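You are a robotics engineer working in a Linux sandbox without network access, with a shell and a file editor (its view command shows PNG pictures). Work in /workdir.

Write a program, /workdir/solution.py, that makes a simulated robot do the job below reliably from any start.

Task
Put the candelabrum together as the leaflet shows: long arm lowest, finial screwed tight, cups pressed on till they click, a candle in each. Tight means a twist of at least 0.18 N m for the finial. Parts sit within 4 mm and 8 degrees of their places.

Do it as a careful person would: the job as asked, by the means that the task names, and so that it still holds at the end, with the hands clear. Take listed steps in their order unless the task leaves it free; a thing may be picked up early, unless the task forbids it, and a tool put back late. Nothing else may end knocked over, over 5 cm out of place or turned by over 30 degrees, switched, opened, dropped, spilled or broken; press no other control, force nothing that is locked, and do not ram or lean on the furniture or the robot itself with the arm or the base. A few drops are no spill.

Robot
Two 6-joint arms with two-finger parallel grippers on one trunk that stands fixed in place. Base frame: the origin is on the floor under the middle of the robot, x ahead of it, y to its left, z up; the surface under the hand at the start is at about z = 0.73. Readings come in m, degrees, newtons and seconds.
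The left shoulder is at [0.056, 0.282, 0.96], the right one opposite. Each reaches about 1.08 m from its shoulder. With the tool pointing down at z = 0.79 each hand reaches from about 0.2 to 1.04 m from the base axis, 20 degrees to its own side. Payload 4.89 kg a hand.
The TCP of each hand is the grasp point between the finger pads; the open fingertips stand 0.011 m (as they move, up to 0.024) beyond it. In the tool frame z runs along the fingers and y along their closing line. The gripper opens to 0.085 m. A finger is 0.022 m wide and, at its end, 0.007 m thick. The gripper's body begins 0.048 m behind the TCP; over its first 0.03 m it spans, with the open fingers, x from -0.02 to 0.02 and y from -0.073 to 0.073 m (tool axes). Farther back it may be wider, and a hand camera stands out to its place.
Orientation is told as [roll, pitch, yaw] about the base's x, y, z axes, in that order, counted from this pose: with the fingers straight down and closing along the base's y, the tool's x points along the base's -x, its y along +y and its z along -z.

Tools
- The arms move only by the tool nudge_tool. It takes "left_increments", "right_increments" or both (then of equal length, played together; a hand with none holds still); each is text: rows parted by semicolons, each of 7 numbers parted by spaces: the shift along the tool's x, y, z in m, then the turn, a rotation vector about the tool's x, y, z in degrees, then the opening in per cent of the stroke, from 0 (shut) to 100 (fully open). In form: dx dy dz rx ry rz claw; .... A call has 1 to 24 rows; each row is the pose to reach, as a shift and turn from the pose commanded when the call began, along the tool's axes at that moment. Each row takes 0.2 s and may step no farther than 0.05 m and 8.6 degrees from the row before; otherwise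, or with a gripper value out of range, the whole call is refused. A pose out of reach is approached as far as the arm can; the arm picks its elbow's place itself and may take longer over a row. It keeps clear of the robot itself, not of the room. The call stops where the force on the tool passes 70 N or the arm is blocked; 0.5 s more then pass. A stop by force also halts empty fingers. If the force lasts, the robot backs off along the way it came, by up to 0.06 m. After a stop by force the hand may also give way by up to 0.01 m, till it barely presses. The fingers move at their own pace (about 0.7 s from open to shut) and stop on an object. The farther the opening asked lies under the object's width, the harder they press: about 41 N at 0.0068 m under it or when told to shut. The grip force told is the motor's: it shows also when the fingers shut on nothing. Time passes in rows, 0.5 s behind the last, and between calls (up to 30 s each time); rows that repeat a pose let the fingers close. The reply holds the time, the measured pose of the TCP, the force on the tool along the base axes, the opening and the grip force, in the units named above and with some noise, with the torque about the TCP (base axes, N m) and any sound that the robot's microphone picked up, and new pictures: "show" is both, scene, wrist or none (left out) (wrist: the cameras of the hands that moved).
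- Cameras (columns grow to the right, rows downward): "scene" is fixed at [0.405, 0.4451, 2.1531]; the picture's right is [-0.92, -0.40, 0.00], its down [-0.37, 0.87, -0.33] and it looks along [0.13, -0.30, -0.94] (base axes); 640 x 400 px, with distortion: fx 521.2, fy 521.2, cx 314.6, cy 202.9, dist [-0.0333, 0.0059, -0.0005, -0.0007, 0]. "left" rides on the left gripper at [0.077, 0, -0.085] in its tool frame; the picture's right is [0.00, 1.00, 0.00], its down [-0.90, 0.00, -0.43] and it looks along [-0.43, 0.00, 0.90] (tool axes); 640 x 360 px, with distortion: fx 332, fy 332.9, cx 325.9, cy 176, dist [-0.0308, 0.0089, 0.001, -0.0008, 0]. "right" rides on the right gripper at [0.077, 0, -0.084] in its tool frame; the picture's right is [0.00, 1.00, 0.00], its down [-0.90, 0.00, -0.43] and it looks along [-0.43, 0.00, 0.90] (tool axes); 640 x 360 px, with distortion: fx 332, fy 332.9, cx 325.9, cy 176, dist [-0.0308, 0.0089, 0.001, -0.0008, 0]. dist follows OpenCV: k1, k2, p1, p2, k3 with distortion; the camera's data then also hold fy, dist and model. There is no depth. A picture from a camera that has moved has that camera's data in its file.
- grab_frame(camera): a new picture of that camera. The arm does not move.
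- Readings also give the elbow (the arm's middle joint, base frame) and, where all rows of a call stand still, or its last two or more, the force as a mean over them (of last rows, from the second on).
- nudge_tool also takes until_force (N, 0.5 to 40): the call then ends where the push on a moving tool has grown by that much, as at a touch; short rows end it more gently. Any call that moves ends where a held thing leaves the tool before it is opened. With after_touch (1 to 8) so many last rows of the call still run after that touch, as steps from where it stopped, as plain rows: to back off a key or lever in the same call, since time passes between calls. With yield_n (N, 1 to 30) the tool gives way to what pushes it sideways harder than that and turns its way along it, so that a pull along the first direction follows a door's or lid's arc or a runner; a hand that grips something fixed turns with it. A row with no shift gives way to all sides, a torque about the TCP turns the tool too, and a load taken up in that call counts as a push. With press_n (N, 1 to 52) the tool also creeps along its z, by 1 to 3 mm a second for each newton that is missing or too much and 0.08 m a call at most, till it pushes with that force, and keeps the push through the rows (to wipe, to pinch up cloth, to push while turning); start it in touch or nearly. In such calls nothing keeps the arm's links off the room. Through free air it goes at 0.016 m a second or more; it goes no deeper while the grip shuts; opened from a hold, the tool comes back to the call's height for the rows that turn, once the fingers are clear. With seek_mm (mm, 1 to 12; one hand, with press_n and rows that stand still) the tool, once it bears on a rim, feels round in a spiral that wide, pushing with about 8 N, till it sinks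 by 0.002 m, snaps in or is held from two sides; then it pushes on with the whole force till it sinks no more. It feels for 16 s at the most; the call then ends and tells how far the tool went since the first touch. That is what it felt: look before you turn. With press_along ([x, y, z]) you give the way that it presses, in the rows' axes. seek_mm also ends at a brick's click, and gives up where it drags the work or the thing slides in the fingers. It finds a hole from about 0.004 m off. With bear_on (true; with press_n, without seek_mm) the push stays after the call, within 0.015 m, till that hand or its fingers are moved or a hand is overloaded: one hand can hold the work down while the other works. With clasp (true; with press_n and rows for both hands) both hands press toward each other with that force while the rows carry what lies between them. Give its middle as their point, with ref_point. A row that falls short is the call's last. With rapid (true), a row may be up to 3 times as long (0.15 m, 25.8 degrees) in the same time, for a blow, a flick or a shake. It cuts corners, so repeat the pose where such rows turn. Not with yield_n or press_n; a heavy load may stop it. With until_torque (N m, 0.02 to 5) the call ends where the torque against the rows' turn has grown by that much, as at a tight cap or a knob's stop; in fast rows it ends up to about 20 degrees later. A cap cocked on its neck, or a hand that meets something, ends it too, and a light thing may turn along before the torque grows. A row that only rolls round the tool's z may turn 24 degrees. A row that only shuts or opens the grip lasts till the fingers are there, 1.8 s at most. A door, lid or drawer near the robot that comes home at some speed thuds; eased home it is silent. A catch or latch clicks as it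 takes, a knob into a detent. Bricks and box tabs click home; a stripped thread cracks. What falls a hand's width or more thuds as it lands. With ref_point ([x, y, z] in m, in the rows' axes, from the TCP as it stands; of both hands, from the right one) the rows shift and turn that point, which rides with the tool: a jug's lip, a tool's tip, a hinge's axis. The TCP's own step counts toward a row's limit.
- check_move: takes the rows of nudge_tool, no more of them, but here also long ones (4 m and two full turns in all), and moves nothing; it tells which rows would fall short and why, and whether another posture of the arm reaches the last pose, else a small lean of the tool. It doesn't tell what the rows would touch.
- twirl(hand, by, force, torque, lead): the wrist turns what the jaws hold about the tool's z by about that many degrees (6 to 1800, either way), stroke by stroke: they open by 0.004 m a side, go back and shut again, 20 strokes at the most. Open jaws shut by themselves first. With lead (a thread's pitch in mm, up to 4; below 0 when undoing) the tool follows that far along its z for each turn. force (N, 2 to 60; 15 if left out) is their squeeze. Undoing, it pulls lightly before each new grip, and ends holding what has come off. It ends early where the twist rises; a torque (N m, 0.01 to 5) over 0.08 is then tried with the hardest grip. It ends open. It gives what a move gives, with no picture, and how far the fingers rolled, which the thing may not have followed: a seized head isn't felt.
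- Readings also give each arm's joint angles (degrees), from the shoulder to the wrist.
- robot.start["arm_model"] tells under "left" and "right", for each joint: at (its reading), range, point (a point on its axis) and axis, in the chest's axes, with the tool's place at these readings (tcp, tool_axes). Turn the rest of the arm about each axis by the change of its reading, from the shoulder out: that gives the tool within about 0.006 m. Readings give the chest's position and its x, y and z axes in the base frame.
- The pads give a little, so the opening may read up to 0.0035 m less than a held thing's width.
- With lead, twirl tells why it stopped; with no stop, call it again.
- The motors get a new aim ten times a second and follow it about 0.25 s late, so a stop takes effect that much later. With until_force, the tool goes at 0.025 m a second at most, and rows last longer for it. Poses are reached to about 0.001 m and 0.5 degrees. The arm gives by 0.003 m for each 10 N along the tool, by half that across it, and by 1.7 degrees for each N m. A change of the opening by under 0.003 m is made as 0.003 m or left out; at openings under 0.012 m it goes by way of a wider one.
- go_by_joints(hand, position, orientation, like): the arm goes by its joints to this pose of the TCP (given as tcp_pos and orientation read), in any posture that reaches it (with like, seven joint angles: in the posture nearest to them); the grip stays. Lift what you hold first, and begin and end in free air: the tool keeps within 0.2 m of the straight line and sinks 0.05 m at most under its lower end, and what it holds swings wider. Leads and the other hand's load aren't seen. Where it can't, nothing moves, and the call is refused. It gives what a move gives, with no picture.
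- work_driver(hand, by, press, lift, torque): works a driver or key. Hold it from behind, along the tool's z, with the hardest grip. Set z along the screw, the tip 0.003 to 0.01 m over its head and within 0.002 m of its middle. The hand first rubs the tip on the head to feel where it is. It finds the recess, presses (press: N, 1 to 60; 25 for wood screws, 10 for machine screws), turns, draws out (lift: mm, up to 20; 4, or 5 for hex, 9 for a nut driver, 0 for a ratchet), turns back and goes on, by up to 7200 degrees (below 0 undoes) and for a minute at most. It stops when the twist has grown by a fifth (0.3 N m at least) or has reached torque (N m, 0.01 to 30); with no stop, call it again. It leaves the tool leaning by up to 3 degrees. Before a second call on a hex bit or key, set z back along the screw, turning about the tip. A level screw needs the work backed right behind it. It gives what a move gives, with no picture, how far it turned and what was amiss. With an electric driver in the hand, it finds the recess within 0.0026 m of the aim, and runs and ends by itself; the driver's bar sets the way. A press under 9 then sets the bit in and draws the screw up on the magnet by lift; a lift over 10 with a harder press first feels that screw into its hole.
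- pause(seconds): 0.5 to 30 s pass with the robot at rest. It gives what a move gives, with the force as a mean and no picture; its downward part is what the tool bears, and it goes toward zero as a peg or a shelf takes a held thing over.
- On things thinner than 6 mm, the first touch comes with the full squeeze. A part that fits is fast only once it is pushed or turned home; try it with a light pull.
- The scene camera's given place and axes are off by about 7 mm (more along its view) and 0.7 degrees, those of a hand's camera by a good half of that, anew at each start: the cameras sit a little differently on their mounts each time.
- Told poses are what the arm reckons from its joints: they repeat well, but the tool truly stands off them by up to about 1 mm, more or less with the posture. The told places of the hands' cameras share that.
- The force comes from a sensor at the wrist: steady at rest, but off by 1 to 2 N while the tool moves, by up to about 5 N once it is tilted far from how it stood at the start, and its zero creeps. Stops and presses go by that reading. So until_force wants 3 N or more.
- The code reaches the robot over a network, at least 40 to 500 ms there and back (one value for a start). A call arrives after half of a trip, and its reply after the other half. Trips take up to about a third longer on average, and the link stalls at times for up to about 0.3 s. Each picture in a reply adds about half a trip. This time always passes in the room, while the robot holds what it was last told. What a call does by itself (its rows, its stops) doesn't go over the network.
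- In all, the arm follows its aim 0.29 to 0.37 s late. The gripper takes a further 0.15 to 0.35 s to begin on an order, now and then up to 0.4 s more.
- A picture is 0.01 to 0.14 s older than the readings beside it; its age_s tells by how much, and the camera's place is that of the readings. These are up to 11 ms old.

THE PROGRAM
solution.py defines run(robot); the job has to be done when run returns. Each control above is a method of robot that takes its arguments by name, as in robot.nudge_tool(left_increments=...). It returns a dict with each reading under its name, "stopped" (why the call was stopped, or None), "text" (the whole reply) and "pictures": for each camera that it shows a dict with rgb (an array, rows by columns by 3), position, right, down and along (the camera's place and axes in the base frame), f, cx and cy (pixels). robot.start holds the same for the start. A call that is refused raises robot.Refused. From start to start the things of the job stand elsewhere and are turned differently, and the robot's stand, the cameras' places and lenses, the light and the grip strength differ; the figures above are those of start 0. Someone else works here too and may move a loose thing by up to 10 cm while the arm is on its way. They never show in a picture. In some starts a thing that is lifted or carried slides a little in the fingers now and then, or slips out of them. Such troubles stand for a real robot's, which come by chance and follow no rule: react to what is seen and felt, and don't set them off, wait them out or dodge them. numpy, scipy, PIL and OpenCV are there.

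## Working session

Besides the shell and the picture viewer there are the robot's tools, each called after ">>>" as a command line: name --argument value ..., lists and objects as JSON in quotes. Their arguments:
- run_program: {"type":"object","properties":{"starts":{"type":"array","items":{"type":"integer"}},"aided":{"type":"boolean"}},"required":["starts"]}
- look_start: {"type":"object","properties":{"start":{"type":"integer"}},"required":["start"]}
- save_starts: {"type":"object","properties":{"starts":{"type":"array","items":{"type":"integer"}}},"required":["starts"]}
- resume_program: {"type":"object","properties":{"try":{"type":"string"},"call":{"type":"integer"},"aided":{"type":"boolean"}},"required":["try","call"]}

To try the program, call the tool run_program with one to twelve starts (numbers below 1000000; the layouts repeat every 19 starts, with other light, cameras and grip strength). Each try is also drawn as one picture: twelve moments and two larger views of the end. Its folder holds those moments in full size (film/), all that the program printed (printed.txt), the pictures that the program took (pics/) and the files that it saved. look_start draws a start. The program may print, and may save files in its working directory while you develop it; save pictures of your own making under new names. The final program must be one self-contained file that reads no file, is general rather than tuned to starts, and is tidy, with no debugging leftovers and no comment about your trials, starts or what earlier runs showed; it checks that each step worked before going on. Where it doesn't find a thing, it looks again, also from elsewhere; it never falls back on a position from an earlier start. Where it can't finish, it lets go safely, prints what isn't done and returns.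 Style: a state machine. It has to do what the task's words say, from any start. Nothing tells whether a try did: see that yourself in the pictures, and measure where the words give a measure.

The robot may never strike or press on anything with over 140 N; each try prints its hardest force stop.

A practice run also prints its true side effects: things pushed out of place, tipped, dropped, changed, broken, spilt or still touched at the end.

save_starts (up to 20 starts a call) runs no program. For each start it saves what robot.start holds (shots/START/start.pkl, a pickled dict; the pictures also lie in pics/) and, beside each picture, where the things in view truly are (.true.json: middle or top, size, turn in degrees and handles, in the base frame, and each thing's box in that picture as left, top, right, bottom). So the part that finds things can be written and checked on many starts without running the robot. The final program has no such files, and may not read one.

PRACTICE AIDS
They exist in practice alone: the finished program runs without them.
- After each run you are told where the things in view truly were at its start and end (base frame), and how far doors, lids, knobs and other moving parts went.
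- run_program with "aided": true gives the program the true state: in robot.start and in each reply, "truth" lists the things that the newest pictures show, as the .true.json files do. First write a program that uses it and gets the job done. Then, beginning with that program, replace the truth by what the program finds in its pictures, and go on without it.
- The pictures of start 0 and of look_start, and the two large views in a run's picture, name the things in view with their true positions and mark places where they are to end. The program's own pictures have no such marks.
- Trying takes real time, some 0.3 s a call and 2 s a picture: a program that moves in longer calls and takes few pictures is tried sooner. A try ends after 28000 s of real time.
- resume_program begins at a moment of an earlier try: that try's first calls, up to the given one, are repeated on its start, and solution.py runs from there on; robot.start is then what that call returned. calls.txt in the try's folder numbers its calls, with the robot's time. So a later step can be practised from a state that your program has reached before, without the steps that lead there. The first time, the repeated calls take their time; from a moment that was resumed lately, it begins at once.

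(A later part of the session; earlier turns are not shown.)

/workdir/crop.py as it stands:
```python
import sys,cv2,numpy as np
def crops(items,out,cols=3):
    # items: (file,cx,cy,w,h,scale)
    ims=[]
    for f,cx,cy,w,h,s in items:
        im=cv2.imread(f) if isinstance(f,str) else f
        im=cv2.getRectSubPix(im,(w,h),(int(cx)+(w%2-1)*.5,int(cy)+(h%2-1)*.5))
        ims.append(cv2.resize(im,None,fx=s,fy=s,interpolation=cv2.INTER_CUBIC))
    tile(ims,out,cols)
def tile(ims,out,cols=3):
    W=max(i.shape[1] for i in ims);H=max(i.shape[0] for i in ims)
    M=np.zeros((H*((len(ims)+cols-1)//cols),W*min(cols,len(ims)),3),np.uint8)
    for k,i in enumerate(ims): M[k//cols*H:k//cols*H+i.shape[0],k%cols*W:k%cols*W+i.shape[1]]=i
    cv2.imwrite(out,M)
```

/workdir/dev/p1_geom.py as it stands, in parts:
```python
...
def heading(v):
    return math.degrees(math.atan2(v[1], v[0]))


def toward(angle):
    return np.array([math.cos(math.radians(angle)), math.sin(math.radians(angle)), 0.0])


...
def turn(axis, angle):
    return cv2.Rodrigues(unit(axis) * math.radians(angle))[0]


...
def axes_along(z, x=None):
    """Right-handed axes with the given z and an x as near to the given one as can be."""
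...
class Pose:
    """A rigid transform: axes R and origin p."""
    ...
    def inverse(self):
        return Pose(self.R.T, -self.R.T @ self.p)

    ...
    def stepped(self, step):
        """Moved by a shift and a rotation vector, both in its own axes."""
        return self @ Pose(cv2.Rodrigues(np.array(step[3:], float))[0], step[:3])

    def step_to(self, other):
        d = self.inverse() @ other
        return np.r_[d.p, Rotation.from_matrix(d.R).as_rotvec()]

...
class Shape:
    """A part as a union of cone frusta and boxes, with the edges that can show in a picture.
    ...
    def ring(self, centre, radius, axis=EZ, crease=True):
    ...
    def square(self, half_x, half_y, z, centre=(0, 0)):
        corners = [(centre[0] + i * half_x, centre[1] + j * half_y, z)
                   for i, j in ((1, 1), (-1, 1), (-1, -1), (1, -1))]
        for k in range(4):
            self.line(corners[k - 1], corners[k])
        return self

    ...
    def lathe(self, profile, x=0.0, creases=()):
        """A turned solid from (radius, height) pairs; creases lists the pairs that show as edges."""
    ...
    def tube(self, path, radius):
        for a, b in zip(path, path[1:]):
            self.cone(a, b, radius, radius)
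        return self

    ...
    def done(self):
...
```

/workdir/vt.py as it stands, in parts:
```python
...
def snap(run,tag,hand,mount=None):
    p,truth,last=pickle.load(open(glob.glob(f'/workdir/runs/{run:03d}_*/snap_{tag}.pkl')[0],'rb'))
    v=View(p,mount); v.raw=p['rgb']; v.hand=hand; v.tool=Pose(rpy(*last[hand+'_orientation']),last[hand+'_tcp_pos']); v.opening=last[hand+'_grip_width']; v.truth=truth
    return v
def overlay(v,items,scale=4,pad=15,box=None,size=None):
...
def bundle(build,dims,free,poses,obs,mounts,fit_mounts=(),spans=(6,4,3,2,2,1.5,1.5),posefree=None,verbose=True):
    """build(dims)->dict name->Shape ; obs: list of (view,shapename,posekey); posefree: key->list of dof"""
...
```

View /workdir/v/a.png

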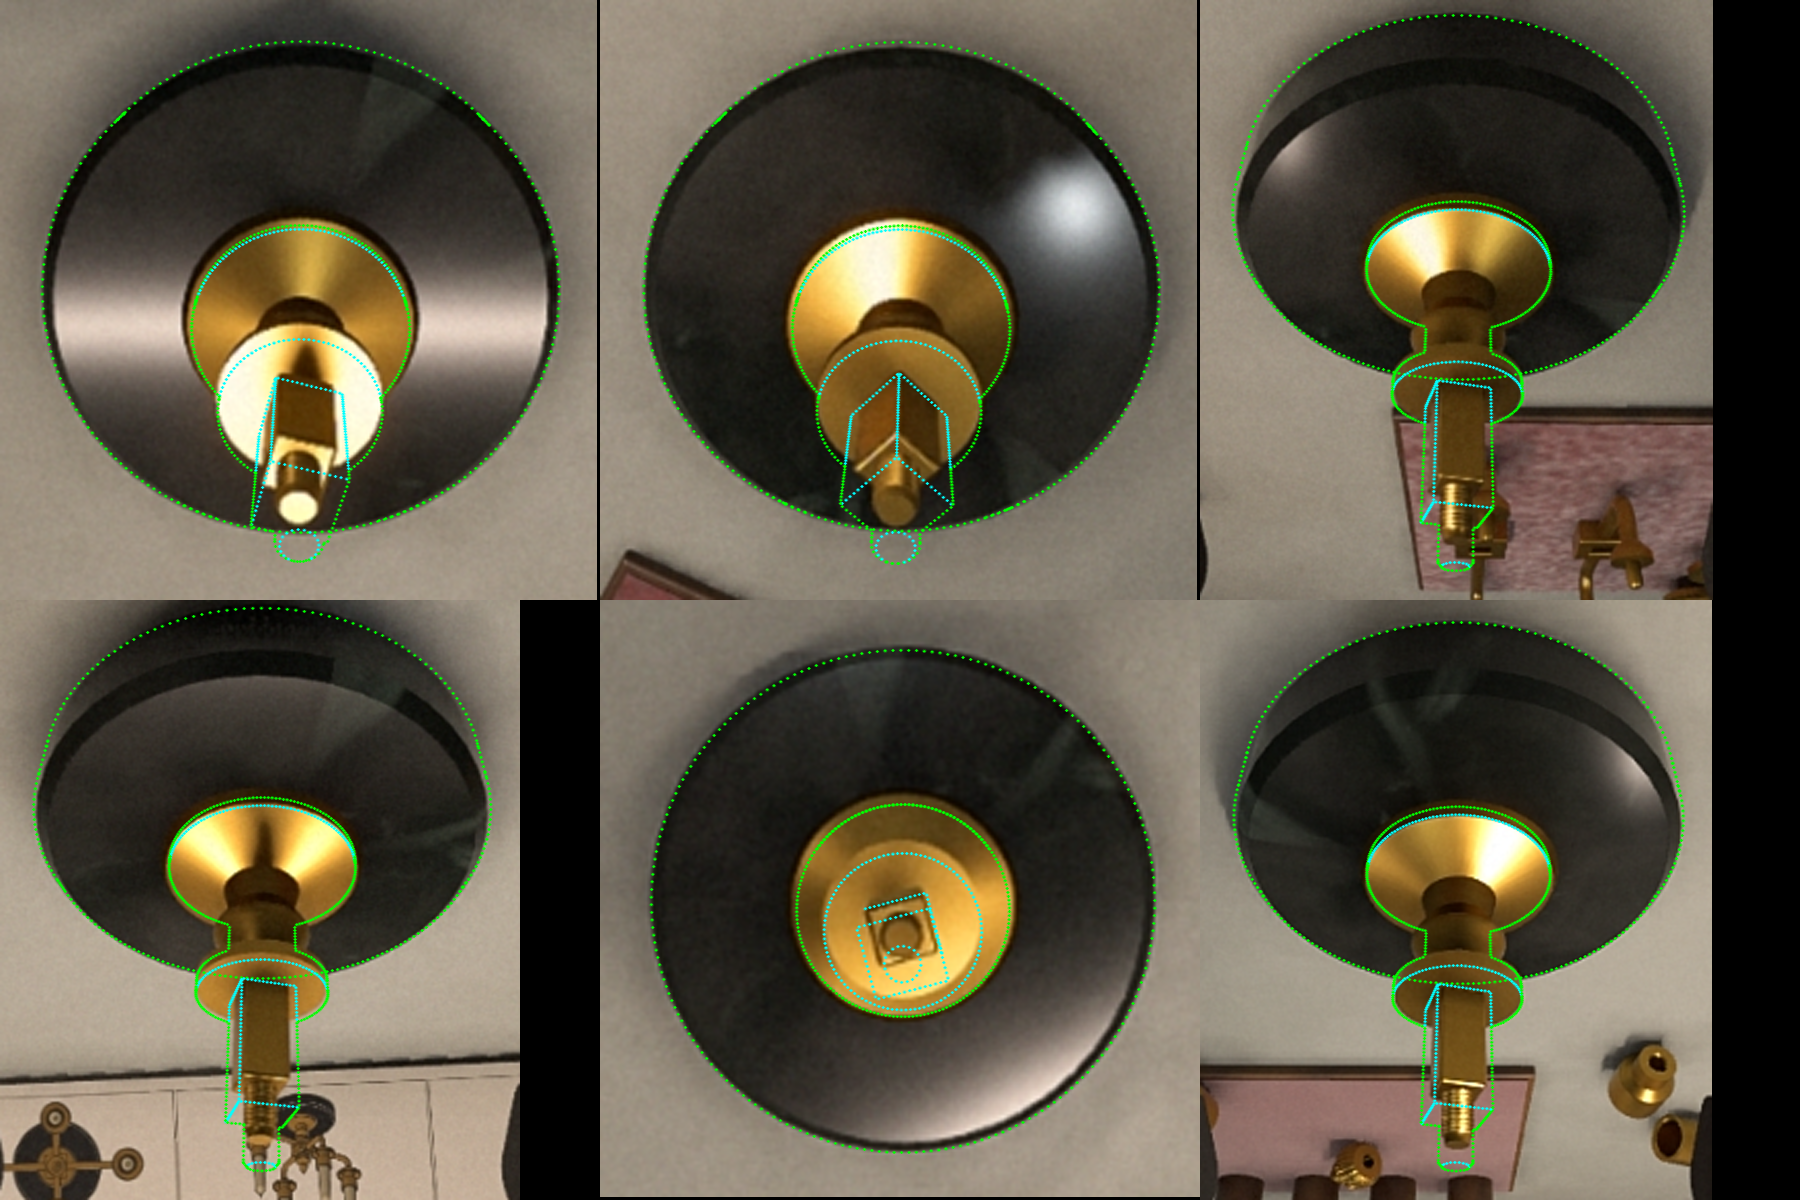

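```bash
cd /workdir; cat > t2.py <<'E'
from vt import *
V=[snap(4,f'foot{i}','right') for i in range(9)]+[snap(4,f'lfoot{i}','left') for i in range(9,13)]
def build(d):
    disc=Shape('black',2).lathe([(d['R'],d['z0']),(d['R'],d['z1']),(d['R2'],d['z2'])]).done()
    st=Shape().lathe([(d['rb'],d['zb0']),(d['rb']-d['db'],d['zb1']),(d['rn'],d['zn'])],creases=(1,)).lathe([(d['rf'],d['zf0']),(d['rf'],d['zf1'])],creases=(1,))
    st.lathe([(d['rn'],d['zn']),(9,42),(d['rk'],d['zk']),(d['rk'],d['zk']+3),(9,d['zf0']-4),(d['rf'],d['zf0'])])
    st.box((-d['h'],-d['h'],d['zf1']),(d['h'],d['h'],d['zs'])).lathe([(d['rs'],d['zs']),(d['rs'],d['zt']-1),(d['rt'],d['zt'])],creases=(2,)).done()
    return {'disc':disc,'stem':st}
d=dict(R=65,z0=1,z1=18,R2=62,z2=22,rb=30,db=1,zb0=22,zb1=26,rn=11,zn=35,rf=17,zf0=62,zf1=66,h=6,zs=98,rs=4,rt=3,zt=110,rk=13,zk=48)
P={'f':Pose(turn(EZ,-105),[0.65,-0.061,0.73])}
M={'left':Pose(),'right':Pose()}
for v in V:
    v.covered[230:,:205]=1; v.covered[230:,430:]=1
import vt
O=[(v,k,'f') for v in V for k in('disc','stem')]
d,P,M=bundle(build,d,[],P,O,M,('left','right'),spans=(14,10,6,4,3),posefree={'f':[0,1]})
d,P,M=bundle(build,d,'R z1 rb db zb0 zb1 rf zf0 zf1 h zs rs rt rk zk'.split(),P,O,M,('left','right'),spans=(5,4,3,3,2,2,2,1.5,1.5),posefree={'f':[0,1,5]})
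d,P,M=bundle(build,d,'R z0 z1 rb db zb0 zb1 rf zf0 zf1 h zs rs rt rk zk zt'.split(),P,O,M,('left','right'),spans=(2,2,2,1.5,1.5),posefree={'f':[0,1,5]})
S=build(d)
tile([overlay(v,[(S['stem'],P['f'])],size=600) for v in [V[i] for i in (0,2,3,5,8,12)]],'v/a.png',3)
pickle.dump((d,[(p.R,p.p) for p in (P['f'],M['left'],M['right'])]),open('cal4.pkl','wb'))
E
python3 t2.py
```

```text
med res 0.782 n 9373 10461
{'R': 65.0, 'z0': 1.0, 'z1': 18.0, 'R2': 62.0, 'z2': 22.0, 'rb': 30.0, 'db': 1.0, 'zb0': 22.0, 'zb1': 26.0, 'rn': 11.0, 'zn': 35.0, 'rf': 17.0, 'zf0': 62.0, 'zf1': 66.0, 'h': 6.0, 'zs': 98.0, 'rs': 4.0, 'rt': 3.0, 'zt': 110.0, 'rk': 13.0, 'zk': 48.0}
f [ 0.6502 -0.0599  0.73  ] yaw -105.0 z [0. 0. 1.]
left [ 1.52 -2.9   3.32] [-0.662 -0.112 -0.259]
right [ 2.43 -5.06 12.53] [-1.183 -0.177 -0.042]
med res 0.317 n 9418 10583
{'R': 66.36, 'z0': 1.0, 'z1': 22.45, 'R2': 62.0, 'z2': 22.0, 'rb': 30.0, 'db': 1.6, 'zb0': 25.34, 'zb1': 30.03, 'rn': 11.0, 'zn': 35.0, 'rf': 17.28, 'zf0': 66.26, 'zf1': 70.32, 'h': 5.74, 'zs': 101.41, 'rs': 3.86, 'rt': 3.2, 'zt': 110.0, 'rk': 13.45, 'zk': 50.3}
f [ 0.6502 -0.0599  0.73  ] yaw -104.8 z [0. 0. 1.]
left [ 0.15 -2.39 -4.12] [-1.107  0.236 -0.857]
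right [2.29 1.03 4.93] [-0.292 -0.129 -0.039]
med res 0.316 n 9354 10459
{'R': 66.3, 'z0': 1.74, 'z1': 22.49, 'R2': 62.0, 'z2': 22.0, 'rb': 30.0, 'db': 1.66, 'zb0': 25.72, 'zb1': 30.27, 'rn': 11.0, 'zn': 35.0, 'rf': 17.23, 'zf0': 66.5, 'zf1': 70.6, 'h': 5.72, 'zs': 101.82, 'rs': 3.56, 'rt': 3.09, 'zt': 110.95, 'rk': 13.44, 'zk': 50.49}
f [ 0.6502 -0.0599  0.73  ] yaw -104.9 z [0. 0. 1.]
left [ 0.08 -1.7  -3.84] [-0.966  0.261 -0.903]
right [2.29 1.68 5.1 ] [-0.15  -0.13  -0.027]
```

View /workdir/v/a.png

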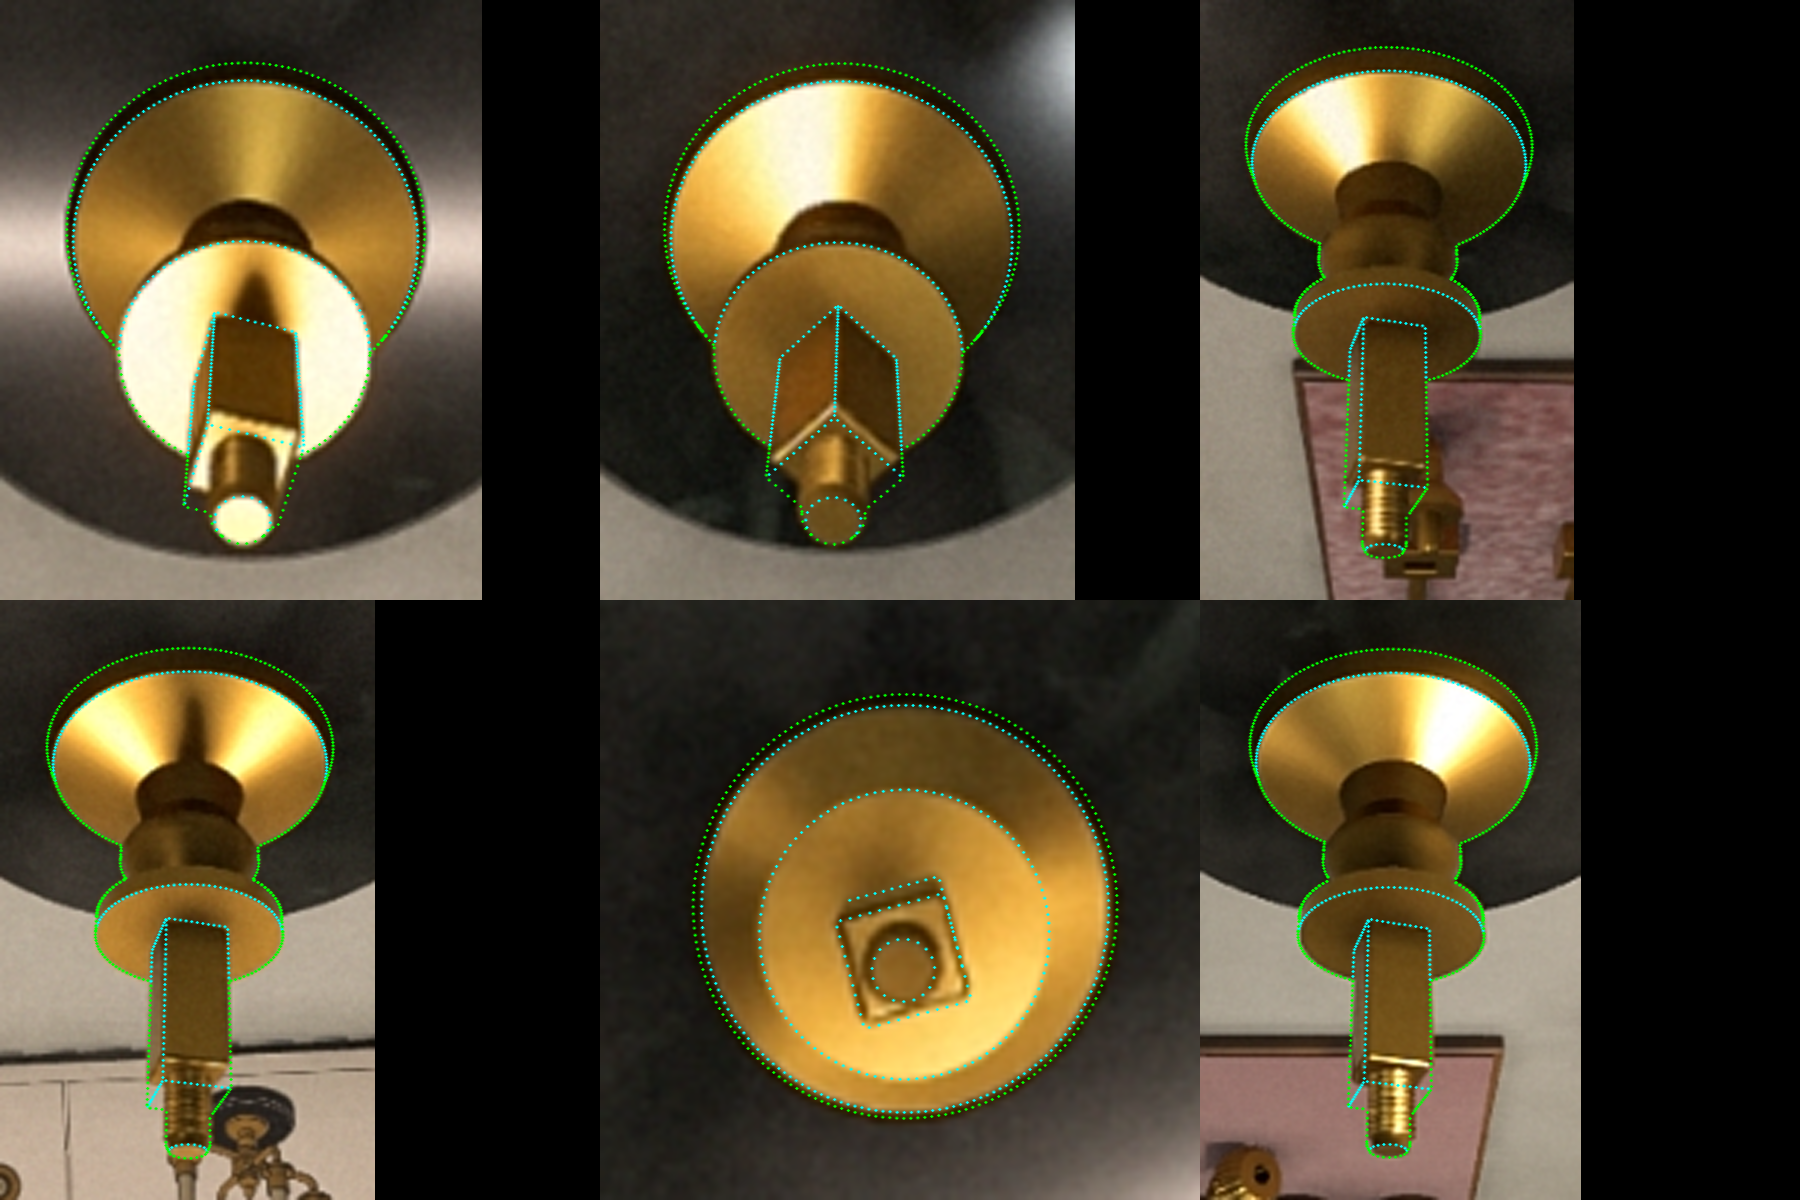

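```bash
cd /workdir; python3 - <<'E'
s=open('t2.py').read()
a=s.index("d=dict(R=65"); b=s.index("S=build(d)")
s=s[:a]+'''d=dict(R=66,z0=0.5,z1=21.5,R2=62,z2=24.5,rb=30,db=1.7,zb0=25,zb1=29.5,rn=11,zn=37,rf=17,zf0=66,zf1=70,h=5.8,zs=98.5,rs=4,rt=3.1,zt=110,rk=13.4,zk=50)
P={'f':Pose(turn(EZ,-105),[0.6502,-0.06,0.73])}
M={'left':Pose().stepped([0,-.002,-.004,-.016,.004,-.015]),'right':Pose().stepped([.0023,.001,.005,-.004,-.002,0])}
for v in V:
    v.covered[230:,:205]=1; v.covered[230:,430:]=1
O=[(v,k,'f') for v in V for k in('disc','stem')]
d,P,M=bundle(build,d,'z1 rb db zb0 zb1 rf zf0 zf1 h zs rs rt rk zk'.split(),P,O,M,('left','right'),spans=(3,3,2,2,2,1.5,1.5),posefree={'f':[0,1,5]})
d,P,M=bundle(build,d,'R z0 z1 rb db zb0 zb1 rf zf0 zf1 h zs rs rt rk zk zt'.split(),P,O,M,('left','right'),spans=(2,2,2,1.5,1.5,1.5,1.5),posefree={'f':[0,1,5]})
for v in V:
    bundle(build,d,[],P,[(v,k,'f') for k in('disc','stem')],M,(),spans=(2,1.5,1.5),posefree={'f':[0,1,2,5]},verbose=False)[1]['f']
    q=bundle(build,d,[],P,[(v,k,'f') for k in('disc','stem')],M,(),spans=(2,1.5,1.5),posefree={'f':[0,1,2,5]},verbose=False)[1]['f']
    print(v.hand,((q.p-P['f'].p)*1e3).round(2),round(heading(q.x),1), 'nominal', (v.tool.inverse()@v.told).p.round(4), np.degrees(Rotation.from_matrix((v.tool.inverse()@v.told).R).as_rotvec()).round(2))
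'''+s[b:]
s=s.replace("overlay(v,[(S['stem'],P['f'])],size=600) for v in [V[i] for i in (0,2,3,5,8,12)]","overlay(v,[(S['stem'],P['f']),(S['disc'],P['f'])],size=800) for v in [V[i] for i in (4,9)]")
open('t2.py','w').write(s)
E
python3 t2.py
```

```text
med res 0.31 n 9465 10483
{'R': 66.0, 'z0': 0.5, 'z1': 22.67, 'R2': 62.0, 'z2': 24.5, 'rb': 30.0, 'db': 1.72, 'zb0': 25.74, 'zb1': 30.13, 'rn': 11.0, 'zn': 37.0, 'rf': 17.19, 'zf0': 66.21, 'zf1': 70.23, 'h': 5.7, 'zs': 97.21, 'rs': 3.86, 'rt': 3.15, 'zt': 110.0, 'rk': 13.39, 'zk': 50.27}
f [ 0.6502 -0.0599  0.73  ] yaw -104.8 z [0. 0. 1.]
left [ 0.02 -2.55 -3.18] [-1.141  0.268 -0.81 ]
right [2.3  1.06 5.9 ] [-0.28  -0.132 -0.052]
med res 0.304 n 9466 10449
{'R': 66.23, 'z0': 1.86, 'z1': 22.45, 'R2': 62.0, 'z2': 24.5, 'rb': 30.0, 'db': 1.69, 'zb0': 25.78, 'zb1': 30.24, 'rn': 11.0, 'zn': 37.0, 'rf': 17.21, 'zf0': 66.43, 'zf1': 70.5, 'h': 5.7, 'zs': 97.57, 'rs': 3.84, 'rt': 3.1, 'zt': 110.69, 'rk': 13.42, 'zk': 50.42}
f [ 0.6502 -0.0599  0.73  ] yaw -105.0 z [0. 0. 1.]
left [-0.14 -1.92 -3.48] [-1.007  0.312 -0.85 ]
right [2.31 1.6  5.4 ] [-0.159 -0.132 -0.04 ]
right [0.04 0.03 0.11] -103.9 nominal [ 0.0781 -0.0004 -0.0848] [-20.07 -20.1   88.3 ]
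right [-0.19  0.03  0.06] -103.7 nominal [ 0.0782 -0.0004 -0.0843] [-20.   -20.08  88.37]
right [-0.06  0.16 -0.18] -106.4 nominal [ 0.078  -0.0003 -0.0847] [-19.88 -19.95  88.38]
right [-0.01  0.07  0.36] -104.3 nominal [ 0.078  -0.0008 -0.0845] [-20.02 -20.02  88.3 ]
right [-0.28 -0.22  0.19] -107.4 nominal [ 0.0781 -0.0007 -0.0848] [-20.07 -20.04  88.28]
right [-0.36 -0.05  0.27] -105.0 nominal [ 0.0779 -0.0006 -0.0844] [-20.12 -20.04  88.31]
right [-0.26  0.48  0.23] -105.7 nominal [ 0.0783 -0.0002 -0.0847] [-20.04 -19.9   88.32]
right [-0.09  0.17 -0.13] -102.1 nominal [ 0.0779 -0.0001 -0.0848] [-20.04 -19.85  88.35]
right [ 0.05 -0.05 -0.16] -104.6 nominal [ 0.0779 -0.0007 -0.0847] [-20.   -19.99  88.31]
left [ 0.25 -0.33 -0.13] -102.6 nominal [ 0.0781  0.0005 -0.085 ] [-20.03 -20.    88.36]
left [ 0.25 -0.44 -0.22] -105.4 nominal [ 0.0782  0.0002 -0.0853] [-20.08 -19.9   88.29]
left [-0.04 -0.41 -0.22] -104.7 nominal [ 0.0782  0.0004 -0.0853] [-19.91 -19.97  88.3 ]
left [ 0.11 -0.06 -0.09] -105.0 nominal [ 0.0783  0.0003 -0.0853] [-20.08 -19.94  88.35]
```

View /workdir/v/a.png

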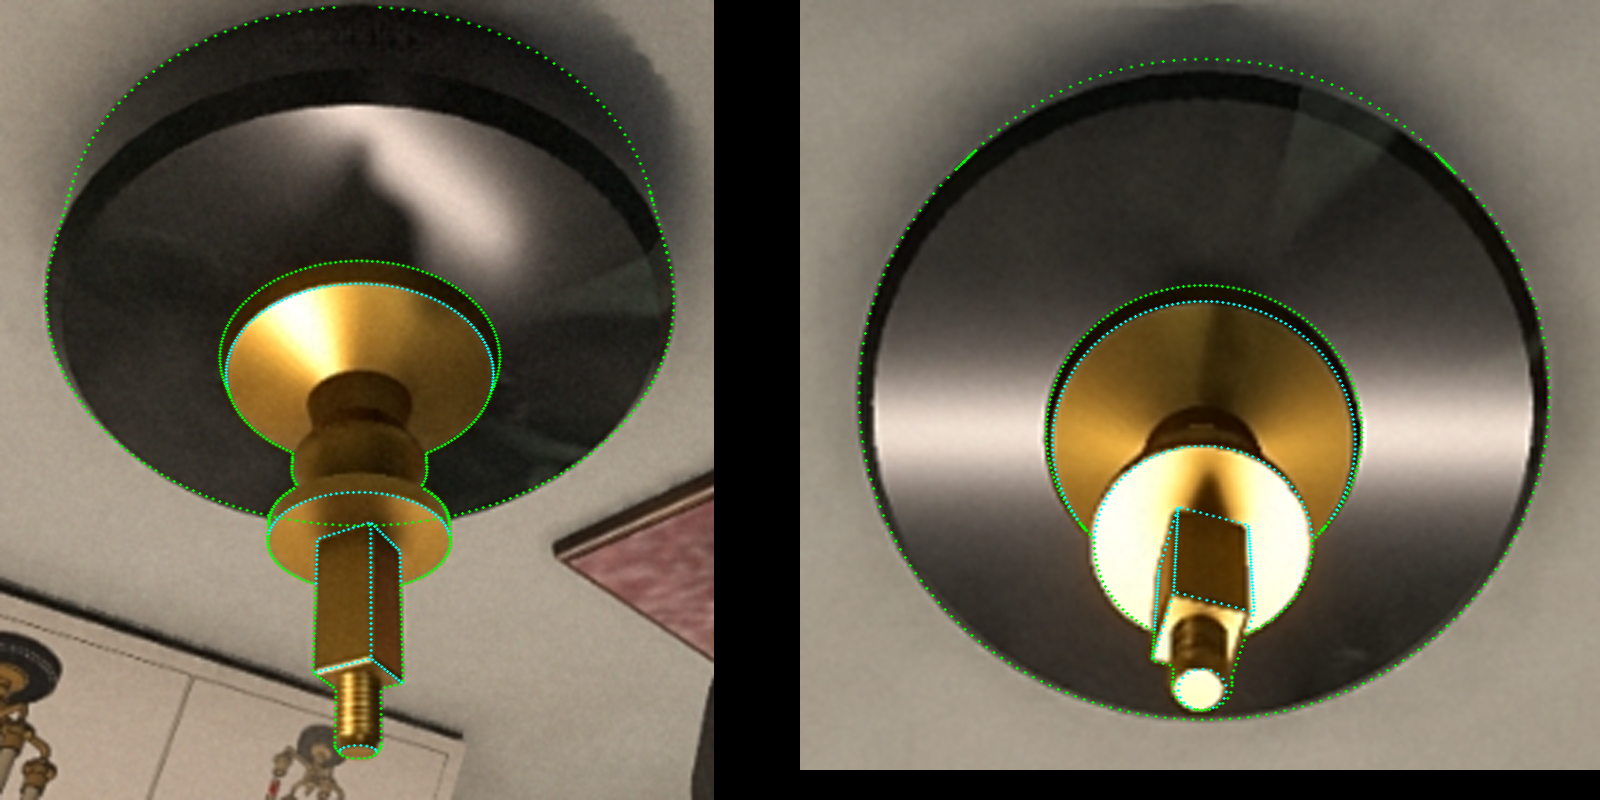

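```bash
cd /workdir; cat > t3.py <<'E'
from vt import *
d0,pp=pickle.load(open('cal4.pkl','rb')); M={'left':Pose(*pp[1]),'right':Pose(*pp[2])}
ims=[]
for tag,hand,tip in [('fing100','right',11),('fing55','right',21),('fing35','right',23),('fing25','right',23.5),('fing0','right',24),('lfoot10','left',11),('foot6','right',11)]:
    v=snap(4,tag,hand,M[hand]); o=v.opening*500
    def build(d):
        s=Shape('black')
        s.box((-d['w'],d['o'],d['tip']-d['L']),(d['w'],d['o']+d['t'],d['tip'])).box((-d['w'],-d['o']-d['t'],d['tip']-d['L']),(d['w'],-d['o'],d['tip']))
        return {'f':s.done()}
    d=dict(w=11,o=o,t=7.5,tip=tip,L=37.5)
    print(tag,o)
    d,P,_=bundle(build,d,['o','tip','t'],{'t':v.tool},[(v,'f','t')],M,spans=(5,3,2,1.5,1.5),posefree={'t':[1]})
    print((v.tool.step_to(P['t'])*1e3).round(2))
    ims.append(overlay(v,[(build(d)['f'],P['t'])],size=900,pad=30))
tile([ims[i] for i in (0,2,5,6)],'v/a.png',2)
E
python3 t3.py
```

```text
fing100 42.6
med res 0.2 n 215 330
{'w': 11.0, 'o': 43.18, 't': 6.68, 'tip': 9.99, 'L': 37.5}
t [ 0.6189 -0.5801  0.9479] yaw 179.9 z [-0.002 -0.005 -1.   ]
[-0.   -0.39  0.    0.    0.    0.  ]
fing55 23.650000000000002
med res 0.134 n 268 402
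{'w': 11.0, 'o': 23.98, 't': 6.63, 'tip': 20.83, 'L': 37.5}
t [ 0.62   -0.5808  0.9499] yaw 179.9 z [-0.002 -0.005 -1.   ]
[-0.   -0.19  0.    0.    0.    0.  ]
fing35 15.2
med res 0.11 n 269 402
{'w': 11.0, 'o': 15.31, 't': 6.58, 'tip': 22.72, 'L': 37.5}
t [ 0.6198 -0.58    0.9511] yaw 179.9 z [-0.002 -0.005 -1.   ]
[ 0.   -0.16 -0.    0.    0.    0.  ]
fing25 10.65
med res 0.126 n 264 402
{'w': 11.0, 'o': 10.83, 't': 6.61, 'tip': 23.34, 'L': 37.5}
t [ 0.6208 -0.5797  0.9491] yaw 179.9 z [-0.002 -0.005 -1.   ]
[-0.    0.11  0.    0.    0.    0.  ]
fing0 0.0
med res 0.095 n 133 278
{'w': 11.0, 'o': -0.0, 't': 6.3, 'tip': 23.07, 'L': 37.5}
t [ 0.6196 -0.5794  0.9503] yaw 179.9 z [-0.002 -0.005 -1.   ]
[-0.   0.3  0.   0.   0.   0. ]
lfoot10 42.6
med res 0.279 n 202 357
{'w': 11.0, 'o': 43.46, 't': 6.45, 'tip': 10.44, 'L': 37.5}
t [ 0.6503 -0.0524  0.8855] yaw 90.0 z [-0.005  0.009 -1.   ]
[ 0.   -0.01  0.    0.    0.    0.  ]
foot6 42.6
med res 0.345 n 203 330
{'w': 11.0, 'o': 43.31, 't': 6.78, 'tip': 10.52, 'L': 37.5}
t [ 0.6454 -0.0541  0.8853] yaw 119.9 z [-0.003  0.012 -1.   ]
[0.   0.27 0.   0.   0.   0.  ]
```

View /workdir/v/a.png

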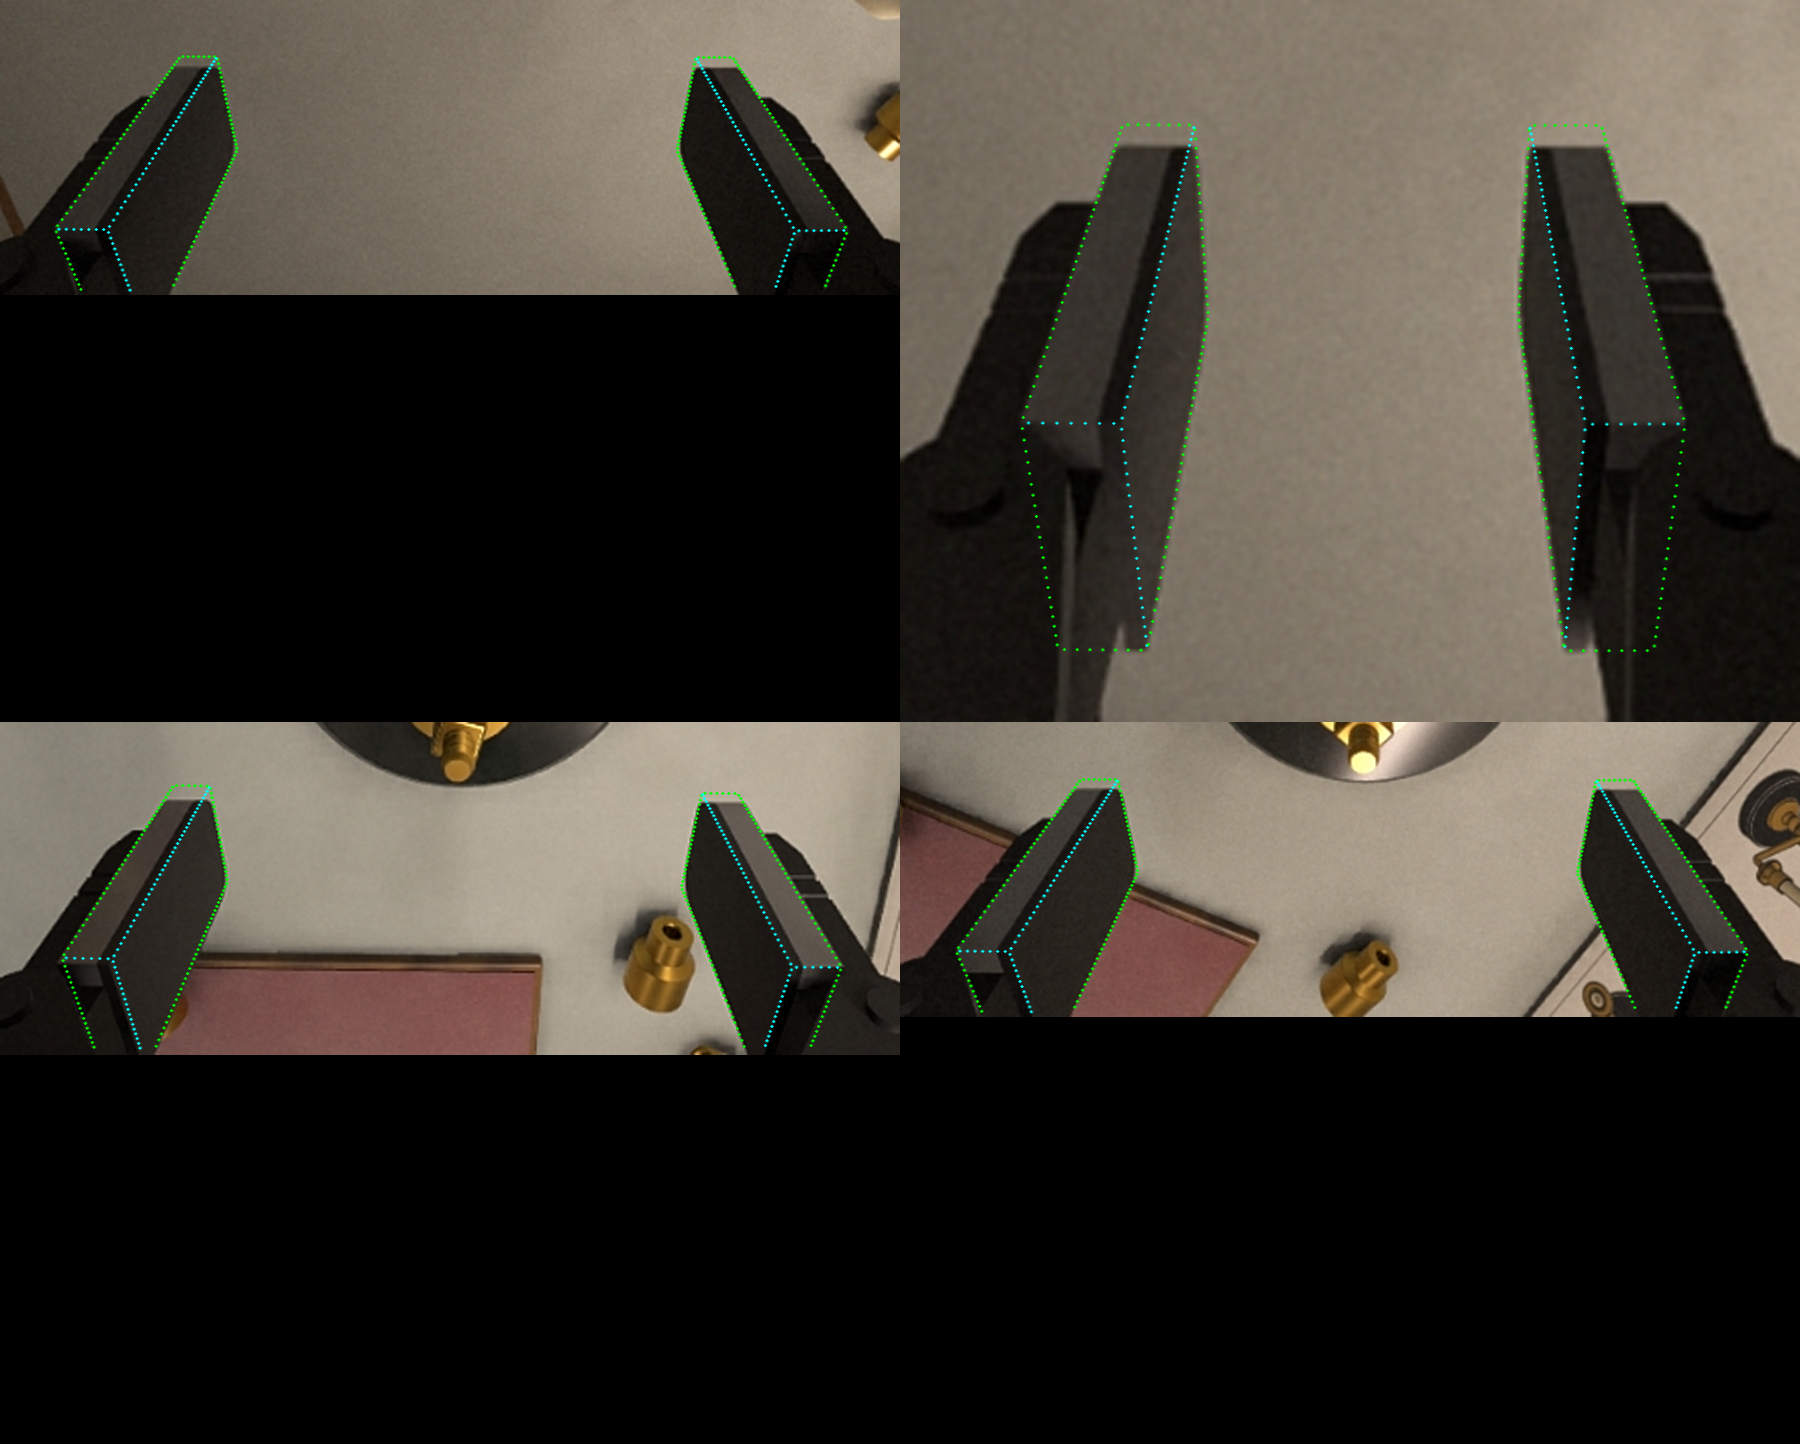

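```bash
cd /workdir; cat > t4.py <<'E'
from vt import *
d0,pp=pickle.load(open('cal4.pkl','rb')); M={'left':Pose(*pp[1]),'right':Pose(*pp[2])}
def S(run,tag,h):
    v=snap(run,tag,h,M[h]); v.covered[230:,:205]=1; v.covered[230:,435:]=1; return v
ims=[]
# cup
V=[S(4,f'cup{i}','right') for i in range(3)]+[S(3,'cup','right')]
def build(d):
    return {'c':Shape(spacing=.7).lathe([(d['rn'],0),(d['rn'],d['z1']),(d['R'],d['z2']),(d['R'],d['H'])],creases=(0,3)).ring((0,0,d['H']),d['ri']).ring((0,0,0),d['rh']).done()}
d=dict(rn=9,z1=13,R=14,z2=16,H=36,ri=11,rh=4.2)
a=toward(-97); P={'c':Pose(axes_along(a,EZ),np.array([0.7452,-0.227,0.744])-a*.018)}
O=[(v,'c','c') for v in V]
d,P,_=bundle(build,d,[],P,O,M,spans=(8,5,3),posefree={'c':[0,1,2,3,4]},verbose=False)
d,P,_=bundle(build,d,list(d),P,O,M,spans=(3,2,2,1.5,1.5),posefree={'c':[0,1,2,3,4]})
ims+=[overlay(v,[(build(d)['c'],P['c'])],size=450) for v in V[:3]]
# finial
V=[S(4,'fin0','right'),S(4,'cand0','right'),S(4,'cand1','right'),S(3,'finial','right')]
def build(d):
    return {'c':Shape(spacing=.7).lathe([(d['r0'],0),(d['R'],d['z1']),(d['R'],d['z2']),(d['rn'],d['z3']),(d['rn'],d['z4']),(d['rk'],d['z5']),(d['rt'],d['H'])],creases=()).done()}
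d=dict(r0=11,R=13.3,z1=2.5,z2=15,rn=5,z3=21,z4=24,rk=7,z5=28,rt=0.7,H=41)
a=toward(-133); P={'c':Pose(axes_along(a,EZ),np.array([0.577,-0.35,0.751])-a*.0205)}
O=[(v,'c','c') for v in V]
d,P,_=bundle(build,d,[],P,O,M,spans=(8,5,3),posefree={'c':[0,1,2,3,4]},verbose=False)
d,P,_=bundle(build,d,list(d),P,O,M,spans=(3,2,2,1.5,1.5),posefree={'c':[0,1,2,3,4]})
ims+=[overlay(v,[(build(d)['c'],P['c'])],size=450) for v in V[:3]]
# pan
V=[S(4,f'pan{i}','left') for i in range(3)]+[S(3,'pan','left')]
def build(d):
    return {'c':Shape().lathe([(d['r0'],d['z0']),(d['R'],d['z1']),(d['R'],d['H'])],creases=(2,)).done(),'i':Shape(None).ring((0,0,d['zi']),d['ri']).ring((0,0,d['zh']),d['rh']).done()}
d=dict(r0=14,z0=0,R=22.5,z1=5,H=7,zi=3,ri=12,zh=3,rh=4.3)
P={'a':Pose(None,[0.4795,0.098,0.748]),'b':Pose(None,[0.4805,0.164,0.748])}
O=[(v,s,k) for v in V for s in 'ci' for k in 'ab']
d,P,_=bundle(build,d,[],P,O,M,spans=(5,3),posefree={'a':[0,1],'b':[0,1]},verbose=False)
d,P,_=bundle(build,d,list(d),P,O,M,spans=(3,2,2,1.5,1.5),posefree={'a':[0,1],'b':[0,1]})
ims+=[overlay(v,[(build(d)[s],P['b']) for s in 'ci'],size=450) for v in V[:3]]
# candle
V=[S(4,'cand0','right'),S(4,'cand1','right'),S(3,'finial','right'),S(4,'fin0','right')]
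def build(d):
    return {'c':Shape(None).lathe([(d['R'],18),(d['R'],d['z1']),(d['rt'],d['H'])],creases=(2,)).done(),'h':Shape(None).lathe([(d['ro'],0),(d['ro'],d['h'])],creases=(1,)).done()}
d=dict(R=10,z1=82,rt=3,H=92,ro=16,h=16)
P={'a':Pose(None,[0.542,-0.42,0.738]),'b':Pose(None,[0.599,-0.42,0.738])}
O=[(v,s,k) for v in V for s in 'ch' for k in 'ab']
d,P,_=bundle(build,d,[],P,O,M,spans=(4,3),posefree={'a':[0,1],'b':[0,1]},verbose=False)
d,P,_=bundle(build,d,list(d),P,O,M,spans=(3,2,2,1.5,1.5),posefree={'a':[0,1],'b':[0,1]})
ims+=[overlay(v,[(build(d)[s],P['b']) for s in 'ch'],size=450) for v in V[:3]]
tile(ims,'v/a.png',3)
# arms
V=[S(4,f'arm{i}','left') for i in range(5)]+[S(4,'pan1','left'),S(4,'pan2','left'),S(3,'long','left'),S(3,'short','left'),S(3,'arms_side','left')]
def arm(d,L,H):
    s=Shape().box((-d['hw'],-d['hw'],0),(d['hw'],d['hw'],d['hh'])).square(d['ho'],d['ho'],d['hh'])
    for k in(-1,1):
        b=d['b']
        s.tube([(k*16,0,7)]+[(k*(L-b+b*math.sin(t)),0,7+b-b*math.cos(t)) for t in np.radians([0,30,60,90])]+[(k*L,0,H-d['dc'])],d['rr'])
        s.lathe([(d['rc'],H-d['dc']),(d['rf'],H-d['df0']),(d['rf'],H-d['df'])],k*L,creases=(2,)).lathe([(d['rp'],H-d['df']),(d['rp'],H-1),(d['rt'],H)],k*L,creases=(2,))
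    return s.done()
def build(d): return {'l':arm(d,d['L'],d['H']),'s':arm(d,d['L2'],d['H2'])}
d=dict(hw=16,hh=14,ho=6.8,L=104,L2=67,H=46,H2=56,b=14,rr=4.5,rc=5,dc=23,rf=12,df0=16,df=13,rp=4,rt=3)
P={'l':Pose(turn(EZ,-91),[0.640,0.195,0.738]),'s':Pose(turn(EZ,-91),[0.565,0.196,0.738])}
O=[(v,k,k) for v in V for k in 'ls']
d,P,_=bundle(build,d,[],P,O,M,spans=(5,3),posefree={k:[0,1,5] for k in 'ls'},verbose=False)
d,P,_=bundle(build,d,list(d),P,O,M,spans=(4,3,3,2,2,1.5,1.5),posefree={k:[0,1,5] for k in 'ls'})
tile([overlay(v,[(build(d)[k],P[k]) for k in 'ls'],size=1400) for v in (V[1],V[7])],'v/b.png',1)
E
python3 t4.py
```

```text
med res 0.239 n 1050 1127
{'rn': 9.49, 'z1': 12.25, 'R': 14.54, 'z2': 16.22, 'H': 36.5, 'ri': 12.1, 'rh': 4.63}
c [ 0.7468 -0.2092  0.7447] yaw -97.1 z [-0.126 -0.992 -0.002]
med res 0.353 n 707 793
{'r0': 10.73, 'R': 14.31, 'z1': 4.52, 'z2': 15.59, 'rn': 5.36, 'z3': 22.97, 'z4': 23.61, 'rk': 7.62, 'z5': 29.84, 'rt': 2.69, 'H': 40.62}
c [ 0.5909 -0.3338  0.7515] yaw -134.0 z [-0.674 -0.738 -0.012]
med res 0.281 n 2186 2633
{'r0': 14.0, 'z0': 0.0, 'R': 22.91, 'z1': 3.02, 'H': 7.09, 'zi': 2.11, 'ri': 13.25, 'zh': 2.23, 'rh': 4.63}
a [0.4794 0.0964 0.748 ] yaw 0.0 z [0. 0. 1.]
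b [0.4793 0.1636 0.748 ] yaw 0.0 z [0. 0. 1.]
med res 0.442 n 2556 2975
{'R': 10.35, 'z1': 82.4, 'rt': 2.82, 'H': 92.09, 'ro': 17.01, 'h': 15.2}
a [ 0.5419 -0.4197  0.738 ] yaw 0.0 z [0. 0. 1.]
b [ 0.5996 -0.4198  0.738 ] yaw 0.0 z [0. 0. 1.]
med res 0.446 n 10809 13898
{'hw': 15.62, 'hh': 14.1, 'ho': 6.9, 'L': 105.94, 'L2': 68.52, 'H': 46.87, 'H2': 57.06, 'b': 11.27, 'rr': 4.41, 'rc': 6.35, 'dc': 21.81, 'rf': 11.12, 'df0': 16.04, 'df': 12.39, 'rp': 3.87, 'rt': 2.88}
l [0.6405 0.1949 0.738 ] yaw -89.8 z [0. 0. 1.]
s [0.5648 0.1949 0.738 ] yaw -89.9 z [0. 0. 1.]
```

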